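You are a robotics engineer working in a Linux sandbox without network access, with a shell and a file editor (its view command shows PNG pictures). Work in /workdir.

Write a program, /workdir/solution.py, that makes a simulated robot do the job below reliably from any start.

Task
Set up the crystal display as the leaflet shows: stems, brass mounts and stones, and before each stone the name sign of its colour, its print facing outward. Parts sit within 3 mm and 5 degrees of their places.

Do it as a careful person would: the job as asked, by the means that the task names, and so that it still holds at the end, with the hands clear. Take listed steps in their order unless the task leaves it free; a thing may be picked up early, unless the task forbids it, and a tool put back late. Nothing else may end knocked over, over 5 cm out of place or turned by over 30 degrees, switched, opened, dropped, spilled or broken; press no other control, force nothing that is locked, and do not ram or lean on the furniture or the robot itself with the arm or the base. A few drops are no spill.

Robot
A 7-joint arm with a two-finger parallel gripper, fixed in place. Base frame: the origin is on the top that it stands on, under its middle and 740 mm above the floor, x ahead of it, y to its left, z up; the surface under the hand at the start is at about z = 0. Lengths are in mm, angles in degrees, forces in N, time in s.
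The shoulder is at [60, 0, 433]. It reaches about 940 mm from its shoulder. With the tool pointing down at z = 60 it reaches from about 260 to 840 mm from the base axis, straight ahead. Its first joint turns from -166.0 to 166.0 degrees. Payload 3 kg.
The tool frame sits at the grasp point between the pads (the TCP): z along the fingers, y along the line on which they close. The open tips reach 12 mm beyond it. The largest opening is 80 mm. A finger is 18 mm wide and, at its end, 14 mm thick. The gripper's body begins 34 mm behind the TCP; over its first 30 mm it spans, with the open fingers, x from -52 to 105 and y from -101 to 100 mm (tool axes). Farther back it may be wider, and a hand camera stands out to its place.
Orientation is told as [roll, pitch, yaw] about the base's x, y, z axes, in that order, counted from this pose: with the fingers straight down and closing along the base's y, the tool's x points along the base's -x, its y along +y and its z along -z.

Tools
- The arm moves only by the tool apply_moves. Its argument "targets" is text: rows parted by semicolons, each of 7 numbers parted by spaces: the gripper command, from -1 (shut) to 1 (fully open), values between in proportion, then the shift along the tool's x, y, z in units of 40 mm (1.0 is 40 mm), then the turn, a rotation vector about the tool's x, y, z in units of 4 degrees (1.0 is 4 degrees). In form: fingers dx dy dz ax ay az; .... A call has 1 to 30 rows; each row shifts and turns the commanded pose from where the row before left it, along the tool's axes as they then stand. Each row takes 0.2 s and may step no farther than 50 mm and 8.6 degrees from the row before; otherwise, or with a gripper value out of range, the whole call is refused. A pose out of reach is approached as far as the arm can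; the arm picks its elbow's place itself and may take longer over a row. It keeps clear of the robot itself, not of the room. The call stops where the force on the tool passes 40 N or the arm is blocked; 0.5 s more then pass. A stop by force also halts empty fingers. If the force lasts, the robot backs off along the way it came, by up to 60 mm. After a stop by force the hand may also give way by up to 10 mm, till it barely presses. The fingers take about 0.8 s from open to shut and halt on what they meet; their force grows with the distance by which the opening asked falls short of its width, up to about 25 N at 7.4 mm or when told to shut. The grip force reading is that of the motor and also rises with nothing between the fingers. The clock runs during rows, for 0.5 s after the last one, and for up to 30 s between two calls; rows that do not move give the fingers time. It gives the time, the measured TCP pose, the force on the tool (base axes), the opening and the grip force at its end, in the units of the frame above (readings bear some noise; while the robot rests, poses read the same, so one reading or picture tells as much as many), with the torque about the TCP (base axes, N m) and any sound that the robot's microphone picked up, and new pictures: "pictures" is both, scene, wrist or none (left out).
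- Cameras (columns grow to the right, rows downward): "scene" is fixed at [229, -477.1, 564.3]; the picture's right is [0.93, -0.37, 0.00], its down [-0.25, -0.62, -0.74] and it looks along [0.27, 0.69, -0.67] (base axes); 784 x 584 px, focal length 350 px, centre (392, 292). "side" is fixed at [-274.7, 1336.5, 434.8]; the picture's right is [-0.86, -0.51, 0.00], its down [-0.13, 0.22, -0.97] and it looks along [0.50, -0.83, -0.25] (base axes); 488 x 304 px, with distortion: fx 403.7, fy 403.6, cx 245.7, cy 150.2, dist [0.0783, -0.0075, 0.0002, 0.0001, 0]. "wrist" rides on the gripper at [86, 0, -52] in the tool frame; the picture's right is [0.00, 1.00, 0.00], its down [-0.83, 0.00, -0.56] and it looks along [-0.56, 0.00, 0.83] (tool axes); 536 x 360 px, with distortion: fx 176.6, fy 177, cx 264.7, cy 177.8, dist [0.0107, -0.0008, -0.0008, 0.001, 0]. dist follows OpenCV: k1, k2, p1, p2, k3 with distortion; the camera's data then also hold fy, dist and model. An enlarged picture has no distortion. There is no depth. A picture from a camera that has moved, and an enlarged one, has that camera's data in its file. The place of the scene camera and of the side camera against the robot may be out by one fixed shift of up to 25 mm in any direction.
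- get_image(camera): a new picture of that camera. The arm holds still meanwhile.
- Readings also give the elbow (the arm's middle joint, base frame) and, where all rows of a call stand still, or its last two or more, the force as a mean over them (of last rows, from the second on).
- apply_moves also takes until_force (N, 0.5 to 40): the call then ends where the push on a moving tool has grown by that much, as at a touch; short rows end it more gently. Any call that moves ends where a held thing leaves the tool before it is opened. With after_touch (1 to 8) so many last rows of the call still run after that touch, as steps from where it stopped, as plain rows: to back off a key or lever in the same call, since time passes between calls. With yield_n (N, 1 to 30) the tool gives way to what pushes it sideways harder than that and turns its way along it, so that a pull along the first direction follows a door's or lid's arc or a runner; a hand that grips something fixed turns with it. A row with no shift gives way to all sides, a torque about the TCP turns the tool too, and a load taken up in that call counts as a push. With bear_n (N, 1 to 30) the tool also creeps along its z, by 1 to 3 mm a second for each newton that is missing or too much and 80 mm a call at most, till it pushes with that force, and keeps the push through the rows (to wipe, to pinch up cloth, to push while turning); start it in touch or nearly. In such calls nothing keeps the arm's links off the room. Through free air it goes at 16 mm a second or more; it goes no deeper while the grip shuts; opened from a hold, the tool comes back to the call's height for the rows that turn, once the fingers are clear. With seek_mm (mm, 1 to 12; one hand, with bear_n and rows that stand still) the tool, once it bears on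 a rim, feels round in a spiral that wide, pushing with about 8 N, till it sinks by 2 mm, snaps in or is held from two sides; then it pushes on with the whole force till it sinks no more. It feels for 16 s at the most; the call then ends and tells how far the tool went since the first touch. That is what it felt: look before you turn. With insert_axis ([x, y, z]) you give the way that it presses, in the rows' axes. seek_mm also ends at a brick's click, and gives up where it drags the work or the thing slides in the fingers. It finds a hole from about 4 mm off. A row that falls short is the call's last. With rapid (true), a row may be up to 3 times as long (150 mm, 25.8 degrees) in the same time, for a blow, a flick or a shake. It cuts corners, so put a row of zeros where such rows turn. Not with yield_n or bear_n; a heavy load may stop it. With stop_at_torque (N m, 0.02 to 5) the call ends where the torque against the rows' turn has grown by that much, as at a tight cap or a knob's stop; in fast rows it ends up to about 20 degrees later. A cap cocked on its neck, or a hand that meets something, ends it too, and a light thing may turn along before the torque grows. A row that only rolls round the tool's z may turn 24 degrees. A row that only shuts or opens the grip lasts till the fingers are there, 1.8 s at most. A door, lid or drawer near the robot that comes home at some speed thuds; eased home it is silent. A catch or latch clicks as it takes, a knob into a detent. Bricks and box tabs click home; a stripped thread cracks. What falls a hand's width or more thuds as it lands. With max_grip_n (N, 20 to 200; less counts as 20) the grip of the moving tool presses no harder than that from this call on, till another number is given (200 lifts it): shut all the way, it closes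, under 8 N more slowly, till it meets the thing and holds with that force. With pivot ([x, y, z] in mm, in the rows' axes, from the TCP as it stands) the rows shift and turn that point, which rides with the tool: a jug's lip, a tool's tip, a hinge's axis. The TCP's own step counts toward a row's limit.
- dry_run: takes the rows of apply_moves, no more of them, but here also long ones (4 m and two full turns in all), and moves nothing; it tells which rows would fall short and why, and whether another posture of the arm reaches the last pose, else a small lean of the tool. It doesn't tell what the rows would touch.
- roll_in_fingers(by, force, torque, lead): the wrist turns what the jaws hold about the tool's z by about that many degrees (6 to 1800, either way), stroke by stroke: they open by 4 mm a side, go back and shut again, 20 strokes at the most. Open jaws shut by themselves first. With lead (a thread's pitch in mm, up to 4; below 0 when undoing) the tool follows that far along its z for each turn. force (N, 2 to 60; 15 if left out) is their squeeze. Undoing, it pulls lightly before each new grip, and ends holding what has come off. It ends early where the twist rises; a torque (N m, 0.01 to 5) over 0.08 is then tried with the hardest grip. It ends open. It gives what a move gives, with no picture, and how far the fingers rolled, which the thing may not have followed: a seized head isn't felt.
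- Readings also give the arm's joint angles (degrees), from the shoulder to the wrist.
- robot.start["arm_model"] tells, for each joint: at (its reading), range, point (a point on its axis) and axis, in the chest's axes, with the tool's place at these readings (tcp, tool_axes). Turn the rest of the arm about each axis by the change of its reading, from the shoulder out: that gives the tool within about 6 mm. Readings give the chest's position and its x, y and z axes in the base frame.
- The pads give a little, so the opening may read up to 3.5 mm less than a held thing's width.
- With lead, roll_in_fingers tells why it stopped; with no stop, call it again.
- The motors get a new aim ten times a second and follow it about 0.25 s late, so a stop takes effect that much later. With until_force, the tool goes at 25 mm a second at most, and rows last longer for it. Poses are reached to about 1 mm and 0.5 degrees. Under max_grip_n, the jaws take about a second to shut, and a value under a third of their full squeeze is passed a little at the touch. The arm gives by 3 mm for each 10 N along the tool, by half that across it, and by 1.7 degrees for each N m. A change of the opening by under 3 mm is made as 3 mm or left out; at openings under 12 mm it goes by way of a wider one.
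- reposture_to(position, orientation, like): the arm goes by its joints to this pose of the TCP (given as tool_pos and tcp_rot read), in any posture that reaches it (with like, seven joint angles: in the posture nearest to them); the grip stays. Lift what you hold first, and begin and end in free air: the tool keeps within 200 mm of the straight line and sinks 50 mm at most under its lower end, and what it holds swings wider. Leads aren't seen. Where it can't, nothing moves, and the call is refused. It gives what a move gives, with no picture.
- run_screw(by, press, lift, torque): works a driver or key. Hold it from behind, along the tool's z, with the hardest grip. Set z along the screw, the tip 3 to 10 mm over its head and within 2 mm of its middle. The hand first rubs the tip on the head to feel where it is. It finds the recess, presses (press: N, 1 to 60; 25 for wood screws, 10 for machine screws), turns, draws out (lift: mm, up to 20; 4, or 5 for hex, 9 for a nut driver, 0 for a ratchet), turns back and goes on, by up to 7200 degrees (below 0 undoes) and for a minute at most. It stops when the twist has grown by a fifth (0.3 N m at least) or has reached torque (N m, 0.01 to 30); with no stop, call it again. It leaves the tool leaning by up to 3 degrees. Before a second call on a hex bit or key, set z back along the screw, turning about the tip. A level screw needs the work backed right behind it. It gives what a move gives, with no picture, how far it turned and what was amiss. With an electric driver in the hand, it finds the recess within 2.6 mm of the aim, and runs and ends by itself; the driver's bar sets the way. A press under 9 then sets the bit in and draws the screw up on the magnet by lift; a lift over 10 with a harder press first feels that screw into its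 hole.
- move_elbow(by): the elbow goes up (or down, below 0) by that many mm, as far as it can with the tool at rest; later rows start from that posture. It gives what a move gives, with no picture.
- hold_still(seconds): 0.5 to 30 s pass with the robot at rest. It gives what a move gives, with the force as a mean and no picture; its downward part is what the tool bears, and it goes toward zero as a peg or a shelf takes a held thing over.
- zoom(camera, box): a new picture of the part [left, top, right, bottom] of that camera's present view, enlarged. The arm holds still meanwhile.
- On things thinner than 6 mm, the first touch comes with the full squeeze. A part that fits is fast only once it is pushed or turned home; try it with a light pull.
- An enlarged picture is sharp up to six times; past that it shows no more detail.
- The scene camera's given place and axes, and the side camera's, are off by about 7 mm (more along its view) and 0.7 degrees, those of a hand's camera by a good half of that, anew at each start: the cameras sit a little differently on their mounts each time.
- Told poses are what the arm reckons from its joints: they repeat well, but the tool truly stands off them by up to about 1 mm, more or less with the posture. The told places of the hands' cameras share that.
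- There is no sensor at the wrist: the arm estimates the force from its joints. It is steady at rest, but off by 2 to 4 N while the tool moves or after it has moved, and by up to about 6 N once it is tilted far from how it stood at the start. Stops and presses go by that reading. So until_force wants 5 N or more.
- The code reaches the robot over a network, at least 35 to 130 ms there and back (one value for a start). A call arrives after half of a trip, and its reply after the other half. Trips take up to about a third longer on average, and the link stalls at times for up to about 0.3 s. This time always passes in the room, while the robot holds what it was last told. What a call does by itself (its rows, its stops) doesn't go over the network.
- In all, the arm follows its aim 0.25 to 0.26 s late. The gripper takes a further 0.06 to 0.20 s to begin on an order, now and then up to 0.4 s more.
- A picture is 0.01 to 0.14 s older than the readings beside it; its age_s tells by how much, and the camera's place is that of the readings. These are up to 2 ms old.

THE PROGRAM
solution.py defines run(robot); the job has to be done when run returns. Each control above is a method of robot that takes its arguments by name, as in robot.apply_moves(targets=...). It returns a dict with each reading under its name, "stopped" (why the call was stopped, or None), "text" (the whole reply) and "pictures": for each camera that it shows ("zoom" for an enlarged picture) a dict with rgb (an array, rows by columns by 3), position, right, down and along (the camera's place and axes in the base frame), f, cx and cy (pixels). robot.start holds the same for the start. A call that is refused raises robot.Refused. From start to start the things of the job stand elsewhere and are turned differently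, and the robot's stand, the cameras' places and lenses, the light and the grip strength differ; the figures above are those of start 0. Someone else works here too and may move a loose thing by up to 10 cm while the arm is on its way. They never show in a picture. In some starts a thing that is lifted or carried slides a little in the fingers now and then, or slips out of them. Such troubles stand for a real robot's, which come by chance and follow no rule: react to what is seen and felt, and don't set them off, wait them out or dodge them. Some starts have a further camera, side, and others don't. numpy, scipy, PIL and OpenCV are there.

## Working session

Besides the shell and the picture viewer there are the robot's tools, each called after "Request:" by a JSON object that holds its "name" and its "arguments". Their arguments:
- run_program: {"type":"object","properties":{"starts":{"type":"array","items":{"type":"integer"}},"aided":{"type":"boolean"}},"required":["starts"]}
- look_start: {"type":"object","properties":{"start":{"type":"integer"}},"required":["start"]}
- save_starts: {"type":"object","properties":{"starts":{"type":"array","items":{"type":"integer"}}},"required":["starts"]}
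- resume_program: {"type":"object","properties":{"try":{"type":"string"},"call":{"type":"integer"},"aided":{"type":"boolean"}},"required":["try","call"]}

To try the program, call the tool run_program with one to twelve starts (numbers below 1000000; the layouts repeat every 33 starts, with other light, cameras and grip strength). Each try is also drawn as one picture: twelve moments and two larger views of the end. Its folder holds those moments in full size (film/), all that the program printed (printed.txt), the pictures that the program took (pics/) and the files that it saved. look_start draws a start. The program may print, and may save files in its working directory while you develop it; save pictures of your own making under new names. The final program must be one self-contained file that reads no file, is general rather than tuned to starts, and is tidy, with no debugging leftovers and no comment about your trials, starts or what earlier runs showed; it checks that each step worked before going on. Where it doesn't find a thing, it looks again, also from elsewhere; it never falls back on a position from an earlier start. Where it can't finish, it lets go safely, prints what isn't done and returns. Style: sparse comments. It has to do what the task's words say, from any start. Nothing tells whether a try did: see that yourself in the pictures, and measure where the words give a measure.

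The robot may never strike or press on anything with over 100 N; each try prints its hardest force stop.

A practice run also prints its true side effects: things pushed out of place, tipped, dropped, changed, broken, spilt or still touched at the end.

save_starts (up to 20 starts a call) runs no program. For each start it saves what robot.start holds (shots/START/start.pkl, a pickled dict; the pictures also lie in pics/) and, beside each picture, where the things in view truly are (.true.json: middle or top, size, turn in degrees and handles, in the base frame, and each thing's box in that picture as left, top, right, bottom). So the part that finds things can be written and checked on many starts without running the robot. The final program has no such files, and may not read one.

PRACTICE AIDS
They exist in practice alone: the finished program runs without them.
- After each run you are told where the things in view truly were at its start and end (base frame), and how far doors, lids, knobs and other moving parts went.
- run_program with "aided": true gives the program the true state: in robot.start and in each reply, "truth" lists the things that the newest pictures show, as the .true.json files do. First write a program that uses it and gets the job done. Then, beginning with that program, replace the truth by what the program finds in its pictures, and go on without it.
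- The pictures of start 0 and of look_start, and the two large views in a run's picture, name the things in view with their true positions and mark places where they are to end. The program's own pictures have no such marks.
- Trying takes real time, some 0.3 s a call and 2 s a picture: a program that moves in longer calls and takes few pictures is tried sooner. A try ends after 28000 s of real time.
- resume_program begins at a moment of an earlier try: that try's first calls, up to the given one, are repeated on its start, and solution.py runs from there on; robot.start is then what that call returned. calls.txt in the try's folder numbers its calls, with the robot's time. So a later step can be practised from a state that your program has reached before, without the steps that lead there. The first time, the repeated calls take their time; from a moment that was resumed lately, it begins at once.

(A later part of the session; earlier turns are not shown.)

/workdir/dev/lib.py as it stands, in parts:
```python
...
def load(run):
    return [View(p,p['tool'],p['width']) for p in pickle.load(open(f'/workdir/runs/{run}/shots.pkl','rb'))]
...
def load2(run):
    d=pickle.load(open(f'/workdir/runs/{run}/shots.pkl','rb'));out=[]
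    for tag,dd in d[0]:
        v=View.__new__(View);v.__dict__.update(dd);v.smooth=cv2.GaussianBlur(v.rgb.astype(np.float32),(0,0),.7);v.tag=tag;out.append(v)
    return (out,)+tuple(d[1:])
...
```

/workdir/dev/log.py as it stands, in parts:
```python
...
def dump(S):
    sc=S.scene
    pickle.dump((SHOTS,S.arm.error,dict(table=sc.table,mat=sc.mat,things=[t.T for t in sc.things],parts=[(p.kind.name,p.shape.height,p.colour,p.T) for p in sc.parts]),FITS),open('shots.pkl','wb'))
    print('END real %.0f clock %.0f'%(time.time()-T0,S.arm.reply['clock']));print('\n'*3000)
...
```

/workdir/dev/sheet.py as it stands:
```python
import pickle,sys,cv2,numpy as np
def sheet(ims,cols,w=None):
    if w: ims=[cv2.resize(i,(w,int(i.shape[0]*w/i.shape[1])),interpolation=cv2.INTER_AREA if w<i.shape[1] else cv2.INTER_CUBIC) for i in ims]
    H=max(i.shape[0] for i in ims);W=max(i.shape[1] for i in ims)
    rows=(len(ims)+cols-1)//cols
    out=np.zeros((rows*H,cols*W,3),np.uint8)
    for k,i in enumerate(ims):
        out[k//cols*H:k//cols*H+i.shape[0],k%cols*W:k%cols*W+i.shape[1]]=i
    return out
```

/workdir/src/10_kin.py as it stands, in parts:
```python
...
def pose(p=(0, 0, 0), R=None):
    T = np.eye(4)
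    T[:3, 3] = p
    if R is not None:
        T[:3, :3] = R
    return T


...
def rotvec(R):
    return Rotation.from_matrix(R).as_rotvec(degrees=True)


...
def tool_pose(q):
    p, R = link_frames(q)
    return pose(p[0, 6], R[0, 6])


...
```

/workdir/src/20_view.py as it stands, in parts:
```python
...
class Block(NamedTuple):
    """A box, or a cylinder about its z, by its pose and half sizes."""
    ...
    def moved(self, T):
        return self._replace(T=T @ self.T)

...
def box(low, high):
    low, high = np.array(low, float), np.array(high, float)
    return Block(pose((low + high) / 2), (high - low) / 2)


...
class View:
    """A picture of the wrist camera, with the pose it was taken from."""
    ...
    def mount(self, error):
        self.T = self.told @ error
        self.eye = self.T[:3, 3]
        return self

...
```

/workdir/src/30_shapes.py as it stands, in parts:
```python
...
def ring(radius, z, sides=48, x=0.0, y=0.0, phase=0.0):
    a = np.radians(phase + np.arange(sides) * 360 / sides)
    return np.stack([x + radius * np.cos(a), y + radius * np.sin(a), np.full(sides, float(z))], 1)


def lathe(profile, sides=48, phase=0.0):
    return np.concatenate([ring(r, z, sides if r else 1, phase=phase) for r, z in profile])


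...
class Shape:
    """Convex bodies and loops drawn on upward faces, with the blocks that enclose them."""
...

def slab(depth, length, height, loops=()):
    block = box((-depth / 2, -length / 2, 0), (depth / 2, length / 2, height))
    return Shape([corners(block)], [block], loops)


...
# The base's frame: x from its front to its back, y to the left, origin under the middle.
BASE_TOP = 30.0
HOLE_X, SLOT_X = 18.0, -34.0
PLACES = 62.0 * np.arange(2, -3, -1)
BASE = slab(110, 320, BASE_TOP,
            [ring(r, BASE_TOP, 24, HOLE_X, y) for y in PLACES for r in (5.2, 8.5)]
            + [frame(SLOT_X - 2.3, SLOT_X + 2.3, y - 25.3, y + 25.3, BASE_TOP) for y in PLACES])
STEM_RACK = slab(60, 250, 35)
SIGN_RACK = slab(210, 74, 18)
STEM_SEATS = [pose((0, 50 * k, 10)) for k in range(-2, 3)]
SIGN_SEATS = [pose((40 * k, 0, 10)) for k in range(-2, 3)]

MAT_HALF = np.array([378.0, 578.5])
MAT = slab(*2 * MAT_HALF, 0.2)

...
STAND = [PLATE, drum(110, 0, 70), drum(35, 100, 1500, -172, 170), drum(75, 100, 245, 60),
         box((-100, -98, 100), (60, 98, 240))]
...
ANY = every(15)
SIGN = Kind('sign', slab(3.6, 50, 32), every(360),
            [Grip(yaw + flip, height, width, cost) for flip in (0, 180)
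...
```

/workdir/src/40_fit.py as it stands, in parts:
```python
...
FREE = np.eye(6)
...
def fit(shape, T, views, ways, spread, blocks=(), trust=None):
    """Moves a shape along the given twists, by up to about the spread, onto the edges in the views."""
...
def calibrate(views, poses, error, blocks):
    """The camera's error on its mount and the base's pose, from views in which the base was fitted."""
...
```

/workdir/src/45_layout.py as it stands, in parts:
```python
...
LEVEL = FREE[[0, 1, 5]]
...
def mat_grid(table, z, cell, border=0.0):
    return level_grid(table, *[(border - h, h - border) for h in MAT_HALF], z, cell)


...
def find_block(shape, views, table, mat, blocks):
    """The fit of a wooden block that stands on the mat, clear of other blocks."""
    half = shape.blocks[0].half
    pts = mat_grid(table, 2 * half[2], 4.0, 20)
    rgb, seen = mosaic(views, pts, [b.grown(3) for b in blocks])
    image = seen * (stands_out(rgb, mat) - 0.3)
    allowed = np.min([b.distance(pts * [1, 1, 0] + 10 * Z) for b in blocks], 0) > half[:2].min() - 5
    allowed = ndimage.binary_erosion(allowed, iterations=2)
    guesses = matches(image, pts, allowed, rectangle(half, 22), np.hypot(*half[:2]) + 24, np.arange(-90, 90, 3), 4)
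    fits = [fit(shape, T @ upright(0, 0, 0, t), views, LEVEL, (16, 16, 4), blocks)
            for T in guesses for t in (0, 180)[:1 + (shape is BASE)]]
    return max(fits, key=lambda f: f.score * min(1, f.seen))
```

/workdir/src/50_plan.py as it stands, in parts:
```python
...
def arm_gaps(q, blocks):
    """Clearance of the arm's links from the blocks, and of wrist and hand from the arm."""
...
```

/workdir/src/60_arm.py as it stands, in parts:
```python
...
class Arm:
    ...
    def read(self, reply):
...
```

```bash
cd /workdir/runs && grep -hE 'TOUCH|SERVO|Error|END' 017_start*/printed.txt
```

```text
TOUCH mat model 0.0 stop 0.40 (0.4 N) pressed 0.30 (7.1 N)
TOUCH base model 30.0 stop 31.90 (-1.0 N) pressed 31.90 (4.0 N)
TOUCH base model 30.0 stop 32.10 (0.8 N) pressed 32.10 (5.6 N)
TOUCH mat model 0.0 stop 0.50 (-0.5 N) pressed 0.50 (5.3 N)
TOUCH signtop model 42.0 stop 45.10 (-0.9 N) pressed 45.10 (6.4 N)
TOUCH signrack model 18.0 stop 44.50 (2.0 N) pressed 44.40 (6.8 N)
TOUCH 60 mm stem model 70.0 stop 71.90 (1.4 N) pressed 71.90 (4.9 N)
TOUCH 60 mm stem model 70.0 stop 71.70 (-0.4 N) pressed 71.70 (3.9 N)
TOUCH 120 mm stem model 130.0 stop 132.00 (-0.3 N) pressed 131.90 (4.7 N)
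TOUCH stemrack model 35.0 stop 37.10 (-0.2 N) pressed 37.00 (5.0 N)
TOUCH mount rim model 25.3 stop 26.40 (-1.1 N) pressed 26.40 (3.9 N)
SERVO steps (0.2 0.1) (0.2 0.3) (-0.9 -0.1) (0.3 0.1) (0.2 -0.7) (0.3 0.2) (0.1 0.3)
SERVO settle (1.2 -0.5) (-0.1 0.5) (-0.3 -0.3) (-0.0 -0.2) (-0.4 0.7) (0.5 -0.1) (0.3 0.0)
SERVO steps (0.4 -0.4) (0.4 0.4) (-0.6 0.3) (0.2 -0.5) (0.1 0.0) (0.1 0.0) (-0.0 -0.1)
SERVO settle (0.6 -0.2) (0.3 -0.1) (-1.0 -0.2) (0.2 -0.2) (0.1 0.7) (0.1 -0.2) (0.1 -0.2)
SERVO steps (-0.0 -0.0) (0.3 -0.1) (-0.1 -0.2) (-0.1 -0.1) (-0.2 -0.0) (0.3 0.2) (0.2 -0.0)
SERVO settle (-0.5 -0.0) (0.7 -0.1) (-0.5 0.1) (-0.5 0.2) (0.3 0.5) (0.4 -0.8) (0.4 -0.7)
SERVO steps (-0.1 -0.0) (0.6 -0.4) (-0.3 0.4) (-0.4 0.5) (0.7 -0.4) (-0.6 -0.0) (-0.3 0.3)
SERVO settle (-0.6 -0.0) (0.3 -0.2) (0.3 -0.2) (-0.1 0.3) (-0.0 0.2) (-0.2 0.3) (-0.5 -0.1)
SERVO steps (-0.3 -0.3) (-0.1 0.2) (0.1 0.2) (0.1 0.1) (-0.1 0.2) (0.2 -0.4) (0.2 -0.3)
SERVO settle (0.7 0.1) (0.2 -0.6) (-0.0 0.6) (0.3 -0.5) (-0.9 -0.7) (0.8 0.8) (1.0 0.8)
SERVO steps (1.3 0.2) (-0.5 0.1) (0.5 0.2) (-0.5 -0.1) (0.6 0.0) (-0.3 0.1) (-0.5 -0.2)
SERVO settle (-0.0 -0.3) (0.8 -0.3) (-0.2 -0.3) (-0.3 0.5) (-0.3 -0.4) (0.7 0.2) (0.5 0.4)
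END real 192 clock 314
TOUCH mat model 0.0 stop 0.70 (1.1 N) pressed 0.70 (7.3 N)
TOUCH base model 30.0 stop 32.30 (1.9 N) pressed 32.30 (7.5 N)
TOUCH base model 30.0 stop 32.40 (1.0 N) pressed 32.30 (7.1 N)
TOUCH mat model 0.0 stop 1.20 (1.8 N) pressed 1.10 (7.2 N)
TOUCH signtop model 42.0 stop 45.60 (4.7 N) pressed 45.50 (5.9 N)
TOUCH signrack model 18.0 stop 44.90 (4.9 N) pressed 44.90 (7.6 N)
TOUCH 60 mm stem model 70.0 stop 72.20 (2.1 N) pressed 72.10 (7.3 N)
TOUCH 60 mm stem model 70.0 stop 72.50 (1.3 N) pressed 72.40 (6.4 N)
TOUCH 120 mm stem model 130.0 stop 132.30 (-0.2 N) pressed 132.20 (5.6 N)
TOUCH stemrack model 35.0 stop 37.50 (1.3 N) pressed 37.40 (6.6 N)
TOUCH mount rim model 25.3 stop 17.40 (0.3 N) pressed 15.80 (0.6 N)
SERVO steps (0.2 -0.3) (0.0 -0.1) (-0.1 1.1) (0.3 -0.3) (-0.8 -0.5) (0.2 0.2) (0.1 0.2)
SERVO settle (0.7 0.3) (-0.9 0.6) (0.2 -0.6) (0.0 -0.0) (0.1 -0.1) (0.2 0.2) (0.1 0.1)
SERVO steps (0.2 -0.0) (0.1 -0.2) (0.2 -0.1) (0.2 0.3) (-0.7 -0.1) (0.0 0.2) (-0.3 0.1)
SERVO settle (-0.1 0.4) (-0.2 -0.0) (0.2 0.4) (-0.4 -0.4) (0.7 -0.3) (-0.3 0.3) (-0.5 0.1)
SERVO steps (0.2 0.1) (-0.1 -0.3) (-0.6 0.2) (-0.5 -0.1) (0.7 -0.1) (-0.3 -0.3) (-0.1 -0.3)
SERVO settle (-0.4 0.2) (0.7 -0.9) (-0.4 -0.0) (-0.3 0.2) (0.7 0.2) (0.0 0.1) (0.0 -0.2)
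SERVO steps (0.4 0.4) (0.3 -0.5) (-0.8 0.4) (0.2 0.7) (0.4 -0.4) (0.5 -0.7) (0.5 -0.6)
SERVO settle (-0.6 0.1) (0.1 -0.0) (-0.1 0.2) (0.0 -0.0) (0.0 0.5) (-0.4 -0.3) (0.8 -0.3)
SERVO steps (0.1 -0.4) (0.2 -0.1) (0.1 0.1) (0.1 -0.2) (0.3 0.1) (-0.0 0.0) (-0.1 0.1)
SERVO settle (-0.4 -0.5) (0.6 0.5) (-0.5 -0.4) (-0.4 -0.2) (0.6 -0.3) (-0.4 0.0) (-0.8 0.2)
SERVO steps (0.6 -0.5) (0.5 -0.2) (-0.8 0.7) (0.4 -0.7) (-0.6 0.4) (0.7 0.0) (0.7 0.3)
SERVO settle (-0.0 -1.1) (0.1 0.1) (0.1 0.2) (0.1 0.3) (0.2 -1.1) (-0.2 0.5) (-0.1 0.6)
END real 202 clock 336
```

```bash
cd /workdir && python - <<'E'
import json,glob
seen={}
for f in glob.glob('/workdir/shots/*/pics/*.true.json'):
    for t in json.load(open(f))['things']: seen.setdefault(t['name'],set()).add((tuple(t['size']),tuple(t['foot_top_z'])))
for k,v in seen.items(): print(k,v)
s=open('src/30_shapes.py').read()
s=s.replace('''def slab(depth, length, height, loops=()):
    block = box((-depth / 2, -length / 2, 0), (depth / 2, length / 2, height))''','''def slab(depth, length, low, high, loops=()):
    block = box((-depth / 2, -length / 2, low), (depth / 2, length / 2, high))''')
s=s.replace("BASE_TOP = 30.0","BASE_TOP = 32.0").replace("slab(110, 320, BASE_TOP,","slab(110, 320, 2, BASE_TOP,")
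s=s.replace("slab(60, 250, 35)","slab(60, 250, 2, 37)").replace("slab(210, 74, 18)","slab(210, 74, 2, 20)")
s=s.replace("pose((0, 50 * k, 10))","pose((0, 50 * k, 12))").replace("pose((40 * k, 0, 10))","pose((40 * k, 0, 11))")
s=s.replace("slab(*2 * MAT_HALF, 0.2)","slab(*2 * MAT_HALF, 0, 0.2)").replace("slab(3.6, 50, 32)","slab(4, 50, 0, 34)")
open('src/30_shapes.py','w').write(s)
s=open('src/45_layout.py').read()
s=s.replace("mat_grid(table, 2 * half[2], 4.0, 20)","mat_grid(table, shape.height, 4.0, 20)")
open('src/45_layout.py','w').write(s)
E
cat > dev/dims.py <<'E'
from lib import *
import multiprocessing as mp
def prep(run):
    V,err,sc,F=load2(run);cal=[f for f in F if f[1]=='calibrate' or f[2]=='BASE'];views=[V[n] for n in range(7,11)];T=sc['things'][1];e=err
    for v in V: v.mount(e)
    for _ in range(2):
        fits=[fit(BASE,T,[v],FREE[[0,1,2,5]],(3,3,4,1),STAND) for v in views]
        e,T=calibrate(views,[f.T for f in fits],e,STAND)
        for v in V: v.mount(e)
    print(run,err[:3,3],e[:3,3],rotvec(err[:3,:3]),rotvec(e[:3,:3]),[round(f.score,2) for f in fits])
    out={}
    for f in F:
        if f[1]=='locate' and f[2]!='?':
            v=V[f[0]];T=f[4].copy();T[2,3]={'SI':11,'MO':0}.get(f[2][:2],12 if f[2][:3]=='STE' else 0)
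            d=np.linalg.norm(v.eye-T[:3,3])/v.focal[0]
            if d<0.25:
                k=d/0.25;w=View.__new__(View);w.__dict__.update(v.__dict__);w.rgb=cv2.resize(v.rgb,None,fx=k,fy=k,interpolation=cv2.INTER_AREA);kk=np.array(w.rgb.shape[1::-1])/v.size
                w.focal=v.focal*k;w.centre=(v.centre+.5)*k-.5;w.size=np.array(w.rgb.shape[1::-1]);w.smooth=cv2.GaussianBlur(w.rgb.astype('f4'),(0,0),.7);v=w
            out.setdefault(f[2],[]).append((v,T,[Block(*b).moved(pose(2*Z)) if np.linalg.norm(b[0][:2,3]-T[:2,3])<130 and b[1].max()>100 and b[1][2]<20 and b[0][2,3]<30 else Block(*b) for b in f[8]]))
    return out
D={}
for st in (2,3,7,10,11,12):
    for k,v in prep('016_start%d'%st).items(): D.setdefault(k,[]).extend(v)
pickle.dump({k:[(v.__dict__,T,[tuple(b) for b in B]) for v,T,B in L] for k,L in D.items()},open('/tmp/dims.pkl','wb'))
print({k:len(v) for k,v in D.items()})
E
cd dev && python dims.py
```

```text
short brass stem {((10.0, 10.0, 60.0), (12.0, 72.0))}
brass mount {((39.0, 39.0, 26.0), (0.0, 26.0))}
purple amethyst stone {((26.0, 31.0, 66.0), (0.0, 66.0))}
purple name sign {((50.0, 4.0, 34.0), (11.0, 45.0))}
medium brass stem {((10.0, 10.0, 90.0), (12.0, 102.0))}
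pink rose quartz stone {((43.0, 43.0, 44.0), (0.0, 44.0))}
pink name sign {((50.0, 4.0, 34.0), (11.0, 45.0))}
long brass stem {((10.0, 10.0, 120.0), (12.0, 132.0))}
green malachite stone {((40.0, 40.0, 58.0), (0.0, 58.0))}
green name sign {((50.0, 4.0, 34.0), (11.0, 45.0))}
blue lapis stone {((31.0, 31.0, 70.0), (0.0, 70.0))}
blue name sign {((50.0, 4.0, 34.0), (11.0, 45.0))}
016_start2 [ 3.31  1.12 -1.91] [ 3.31  2.23 -3.6 ] [-0.22  0.21  0.26] [-0.2   0.21  0.25] [np.float64(0.97), np.float64(0.96), np.float64(0.95), np.float64(0.93)]
016_start3 [-1.72 -6.01  0.11] [-1.75 -4.87 -1.5 ] [ 0.41 -0.19  0.08] [ 0.41 -0.19  0.04] [np.float64(0.92), np.float64(0.86), np.float64(0.94), np.float64(0.86)]
016_start7 [-1.26  1.17 -4.95] [-1.18  2.32 -6.57] [ 0.17 -0.35  0.01] [ 0.17 -0.37  0.01] [np.float64(0.95), np.float64(0.87), np.float64(0.93), np.float64(0.88)]
016_start10 [-4.97 -2.46  5.6 ] [-4.93 -1.27  4.02] [ 0.2  -0.04  0.18] [ 0.21 -0.05  0.15] [np.float64(0.85), np.float64(0.85), np.float64(0.87), np.float64(0.9)]
016_start11 [0.72 0.08 3.05] [0.74 1.28 1.43] [0.06 0.04 0.28] [0.07 0.04 0.26] [np.float64(0.96), np.float64(0.95), np.float64(0.95), np.float64(0.96)]
016_start12 [-1.57 -1.61 -3.43] [-1.57 -0.48 -5.14] [-0.29 -0.1   0.03] [-0.27 -0.1   0.02] [np.float64(0.97), np.float64(0.94), np.float64(0.96), np.float64(0.96)]
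{'SIGN.shape': 60, 'STEMS[120].shape': 12, 'STEMS[90].shape': 24, 'STEMS[60].shape': 24, 'MOUNT.shape': 56, 'STONES["purple"].shape': 12, 'STONES["yellow"].shape': 10, 'STONES["pink"].shape': 12, 'STONES["blue"].shape': 6, 'STONES["green"].shape': 6}
```

```bash
cd /workdir/dev && cat > dims2.py <<'E'
from lib import *
import multiprocessing as mp
D=pickle.load(open('/tmp/dims.pkl','rb'))
def mk(d):
    v=View.__new__(View);v.__dict__.update(d);return v
def mount(r,lo,hi,rb,ri): return Shape([lathe([(r,lo),(r,hi)]),lathe([(rb,0),(rb,lo)])],[],[ring(ri,hi)])
def pr(n): return lambda r0,r1,s,h: Shape([lathe([(r0,0),(r1,s),(0,h)],n)],[])
def eg(radius,middle,half,taper,rf,hf):
    a=np.radians(np.arange(-48,90,9.2));profile=np.c_[radius*np.cos(a)*(1-taper/20*np.sin(a)),middle+half*np.sin(a)]
    return Shape([lathe(list(profile)+[(0,middle+half)],40),lathe([(rf,0),(rf,hf)],40)],[],crease=0)
JOBS={'MOUNT.shape':(mount,[19.5,20,26,12,16]),'STONES["purple"].shape':(pr(6),[15.25,14.4,48,66]),'STONES["yellow"].shape':(pr(6),[15.25,14.4,32,52]),'STONES["blue"].shape':(pr(4),[15.25,14.4,58,70]),
 'STONES["pink"].shape':(eg,[21.5,22,21.5,0,15.2,6.2]),'STONES["green"].shape':(eg,[19.8,30,28,3.2,15.2,6.2]),
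 'SIGN.shape':(lambda d,l,h:slab(d,l,0,h),[4,50,34]),'STEMS[60].shape':(lambda r,c,h:Shape([lathe([(r-c,0),(r,c),(r,h-c),(r-c,h)],32)],[],crease=.3),[5,.8,60])}
def go(name):
    f,p=JOBS[name];p=np.array(p,float);L=[[mk(d),T,[Block(*b) for b in B]] for d,T,B in D[name]][:24];sh=f(*p)
    for l in L: l[1]=fit(sh,l[1],[l[0]],LEVEL,(3,3,3),l[2]).T
    sc=lambda p:(lambda sh:np.mean([fit(sh,T,[v],LEVEL,(.5,.5,.5),B,(3,3,3)).score for v,T,B in L]))(f(*p))
    s0=best=sc(p)
    for step in (.5,.5,.25,.25,.12):
        for i in range(len(p)):
            for d in (step,-step):
                q=p.copy();q[i]+=d;s=sc(q)
                if s>best: best,p=s,q;break
    return '%s %.3f -> %.3f %s'%(name,s0,best,p)
with mp.Pool(2) as P: print('\n'.join(P.map(go,list(JOBS),1)))
E
time python dims2.py
```

```text
MOUNT.shape 0.681 -> 0.754 [19.5  20.12 26.37 11.88 16.62]
STONES["purple"].shape 0.731 -> 0.758 [15.37 14.52 47.88 66.  ]
STONES["yellow"].shape 0.765 -> 0.808 [15.25 14.53 31.87 52.  ]
STONES["blue"].shape 0.807 -> 0.865 [15.5  14.65 57.62 69.75]
STONES["pink"].shape 0.685 -> 0.860 [21.5  22.38 21.87 -0.5  14.45  6.95]
STONES["green"].shape 0.632 -> 0.646 [19.8  30.5  28.    3.7  15.08  5.82]
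SIGN.shape 0.781 -> 0.784 [ 4.   51.12 33.62]
STEMS[60].shape 0.739 -> 0.778 [ 5.    1.05 59.38]
real	2m28.759s
user	4m51.733s
sys	0m1.579s
```

```bash
cd /workdir/dev && cat > t20.py <<'E'
from lib import *
for a,b in (([-36,15,47,154,144,-29,-178],[-20,8,32,157,98,-8,-117]),([-23,10,32,152,118,-10,-140],[-6,1,18,160,51,12,-55]),([-57,35,71,137,128,-28,-144],[8,-6,5,163,5,33,8])):
    q=np.linspace(a,b,7);print(arm_gaps(q,STAND).round(),arm_gaps(q,[]).round(),np.array([tool_pose(x)[:3,3] for x in q]).round().T.tolist())
E
python t20.py; grep -v '^$' ../runs/016_start2/printed.txt | grep -B22 -A12 'REFUSED' | grep -v fit | cut -c1-150 | head -40; grep -n reposture ../runs/016_start2/calls.txt | sed -n 1,3p
```

```text
[60. 60. 60. 60. 60. 60. 60.] [60. 60. 60. 60. 60. 60. 60.] [[287.0, 311.0, 334.0, 358.0, 380.0, 400.0, 417.0], [-21.0, -32.0, -39.0, -42.0, -40.0, -34.0, -25.0], [194.0, 190.0, 188.0, 187.0, 189.0, 191.0, 194.0]]
[60. 60. 60. 60. 60. 60. 60.] [60. 60. 60. 60. 60. 60. 60.] [[412.0, 431.0, 446.0, 455.0, 459.0, 456.0, 447.0], [-34.0, -29.0, -19.0, -4.0, 14.0, 32.0, 49.0], [193.0, 198.0, 203.0, 207.0, 210.0, 211.0, 212.0]]
[60. 60. 60. 60. 60. 60. 60.] [60. 60. 60. 60. 60. 60. 60.] [[450.0, 480.0, 499.0, 498.0, 472.0, 428.0, 377.0], [50.0, 35.0, 42.0, 62.0, 81.0, 87.0, 75.0], [209.0, 186.0, 183.0, 190.0, 198.0, 207.0, 215.0]]
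   slide [  0.33   0.26 -25.48] {'until_force': 8} miss [-0.03 -0.06  6.38] F [-0.1  1.7  1.8] w 9.9 stopped in row 12: the force on the tool changed 
sunk 17.92045246499232 [-0.13 -0.08  0.38]
   slide [  0.   0. -10.] {'until_force': 20} miss [0.  0.  9.8] F [-0.5  1.3  2.4] w 9.9 stopped in row 5: the force on the tool changed by as much a
pressed 18.12054027642574
   slide [0. 0. 0.]  miss [-0.1  0.  -0.1] F [0.3 1.3 1.7] w 17.9  
   slide [-0.06 -0.   33.81]  miss [-0.24  0.3  -0.61] F [0.7 1.  0. ] w 17.9  
   slide [ 0.24 -0.3  20.61]  miss [0.36 0.3  0.69] F [-1.1  0.9  0.3] w 17.9  
placed 60 mm stem [-0.04  0.2  -0.14]
PLAN mount [264. -17.  -0.] (np.float64(4.5), Grip(yaw=0, height=22, width=39, cost=0.0), 10) t=396
   slide [0. 0. 0.]  miss [ 0.1  0.  -0.3] F [-1.2  0.9  0.3] w 52.9  
   hop True [-2. -0.  3.  2. -9. -0. 10.] None
   slide [ -0.49   0.31 -60.07] {'until_force': 12} miss [ 0.39  0.09 -0.23] F [0.  0.8 0.4] w 52.9  
   slide [ -4.83  -4.03 -26.  ] {'until_force': 12} miss [ 0.33  0.43 -0.5 ] F [0.5 0.5 1.5] w 52.9  
   slide [0. 0. 0.]  miss [0.  0.  0.1] F [0.5 0.7 1.6] w 38.6  
      truth brass mount [262. -17.  24.] yaw -83.0 tilt 0
   slide [ 0.  0. 11.]  miss [-0.5 -0.3  0.2] F [-0.1  1.2 -1.6] w 38.6  
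      truth brass mount [262. -17. 104.] yaw -83.0 tilt 0
   slide [ 0.5  0.3 79.8]  miss [-0.5 -0.4  0. ] F [-0.2  0.8 -0.6] w 38.6  
      truth brass mount [286. -19. 184.] yaw -83.0 tilt 0
   REFUSED it found no way there; nothing moved [ -36.   15.   47.  154.  144.  -29. -178.] [ -20.    8.   32.  157.   98.   -8. -117.] [417. -29. 194
      truth brass mount [305. -28. 181.] yaw -85.0 tilt 4
   slide [17.94 -9.06 -3.18]  miss [ 0.26  0.26 -0.32] F [-0.5  0.8 -1.3] w 38.6  
      truth brass mount [323. -35. 179.] yaw -87.0 tilt 8
   slide [17.65 -7.23 -1.67]  miss [0.05 0.13 0.67] F [-1.5  0.7 -0.9] w 38.6  
      truth brass mount [342. -40. 178.] yaw -89.0 tilt 12
   slide [17.83 -4.69 -1.49]  miss [0.27 0.19 0.09] F [-0.2 -0.1 -0.6] w 38.6  
      truth brass mount [359. -43. 178.] yaw -90.0 tilt 15
   slide [17.22 -2.38  0.1 ]  miss [-0.42 -0.62 -0.2 ] F [-0.6 -0.1  0.4] w 38.6  
      truth brass mount [377. -41. 180.] yaw -92.0 tilt 18
   slide [17.2   0.75  1.22]  miss [-0.2   0.85  0.58] F [ 0.2  0.6 -0.4] w 38.6  
      truth brass mount [393. -40. 181.] yaw -93.0 tilt 21
   slide [15.95  1.44  1.11]  miss [ 0.15 -0.74 -0.71] F [-0.4 -0.2  0. ] w 38.6  
      truth brass mount [408. -35. 184.] yaw -95.0 tilt 23
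   slide [14.27  5.03  2.9 ]  miss [ 0.03 -0.23  0.4 ] F [ 1.3 -0.3  1.7] w 38.6  
      truth brass mount [421. -29. 186.] yaw -96.0 tilt 25
   slide [12.83  6.28  2.14]  miss [-0.13  0.22 -0.64] F [0.5 0.  0.8] w 38.6  
   hop True [ -3.   2.   1.  -5.  19.  -2. -22.] None
   REFUSED it found no way there; nothing moved [ -23.   10.   32.  152.  118.  -10. -140.] [ -6.   1.  18. 160.  51.  12. -55.] [447.  49. 211.] [  9
      truth brass mount [431. -27. 190.] yaw -96.0 tilt 27
   slide [10.39  1.32  2.61]  miss [-0.19  0.08  0.89] F [ 0.2  0.7 -0.9] w 38.6  
1:1 1.6 s reposture_to
2:2 4.2 s reposture_to
4:4 5.9 s reposture_to
```

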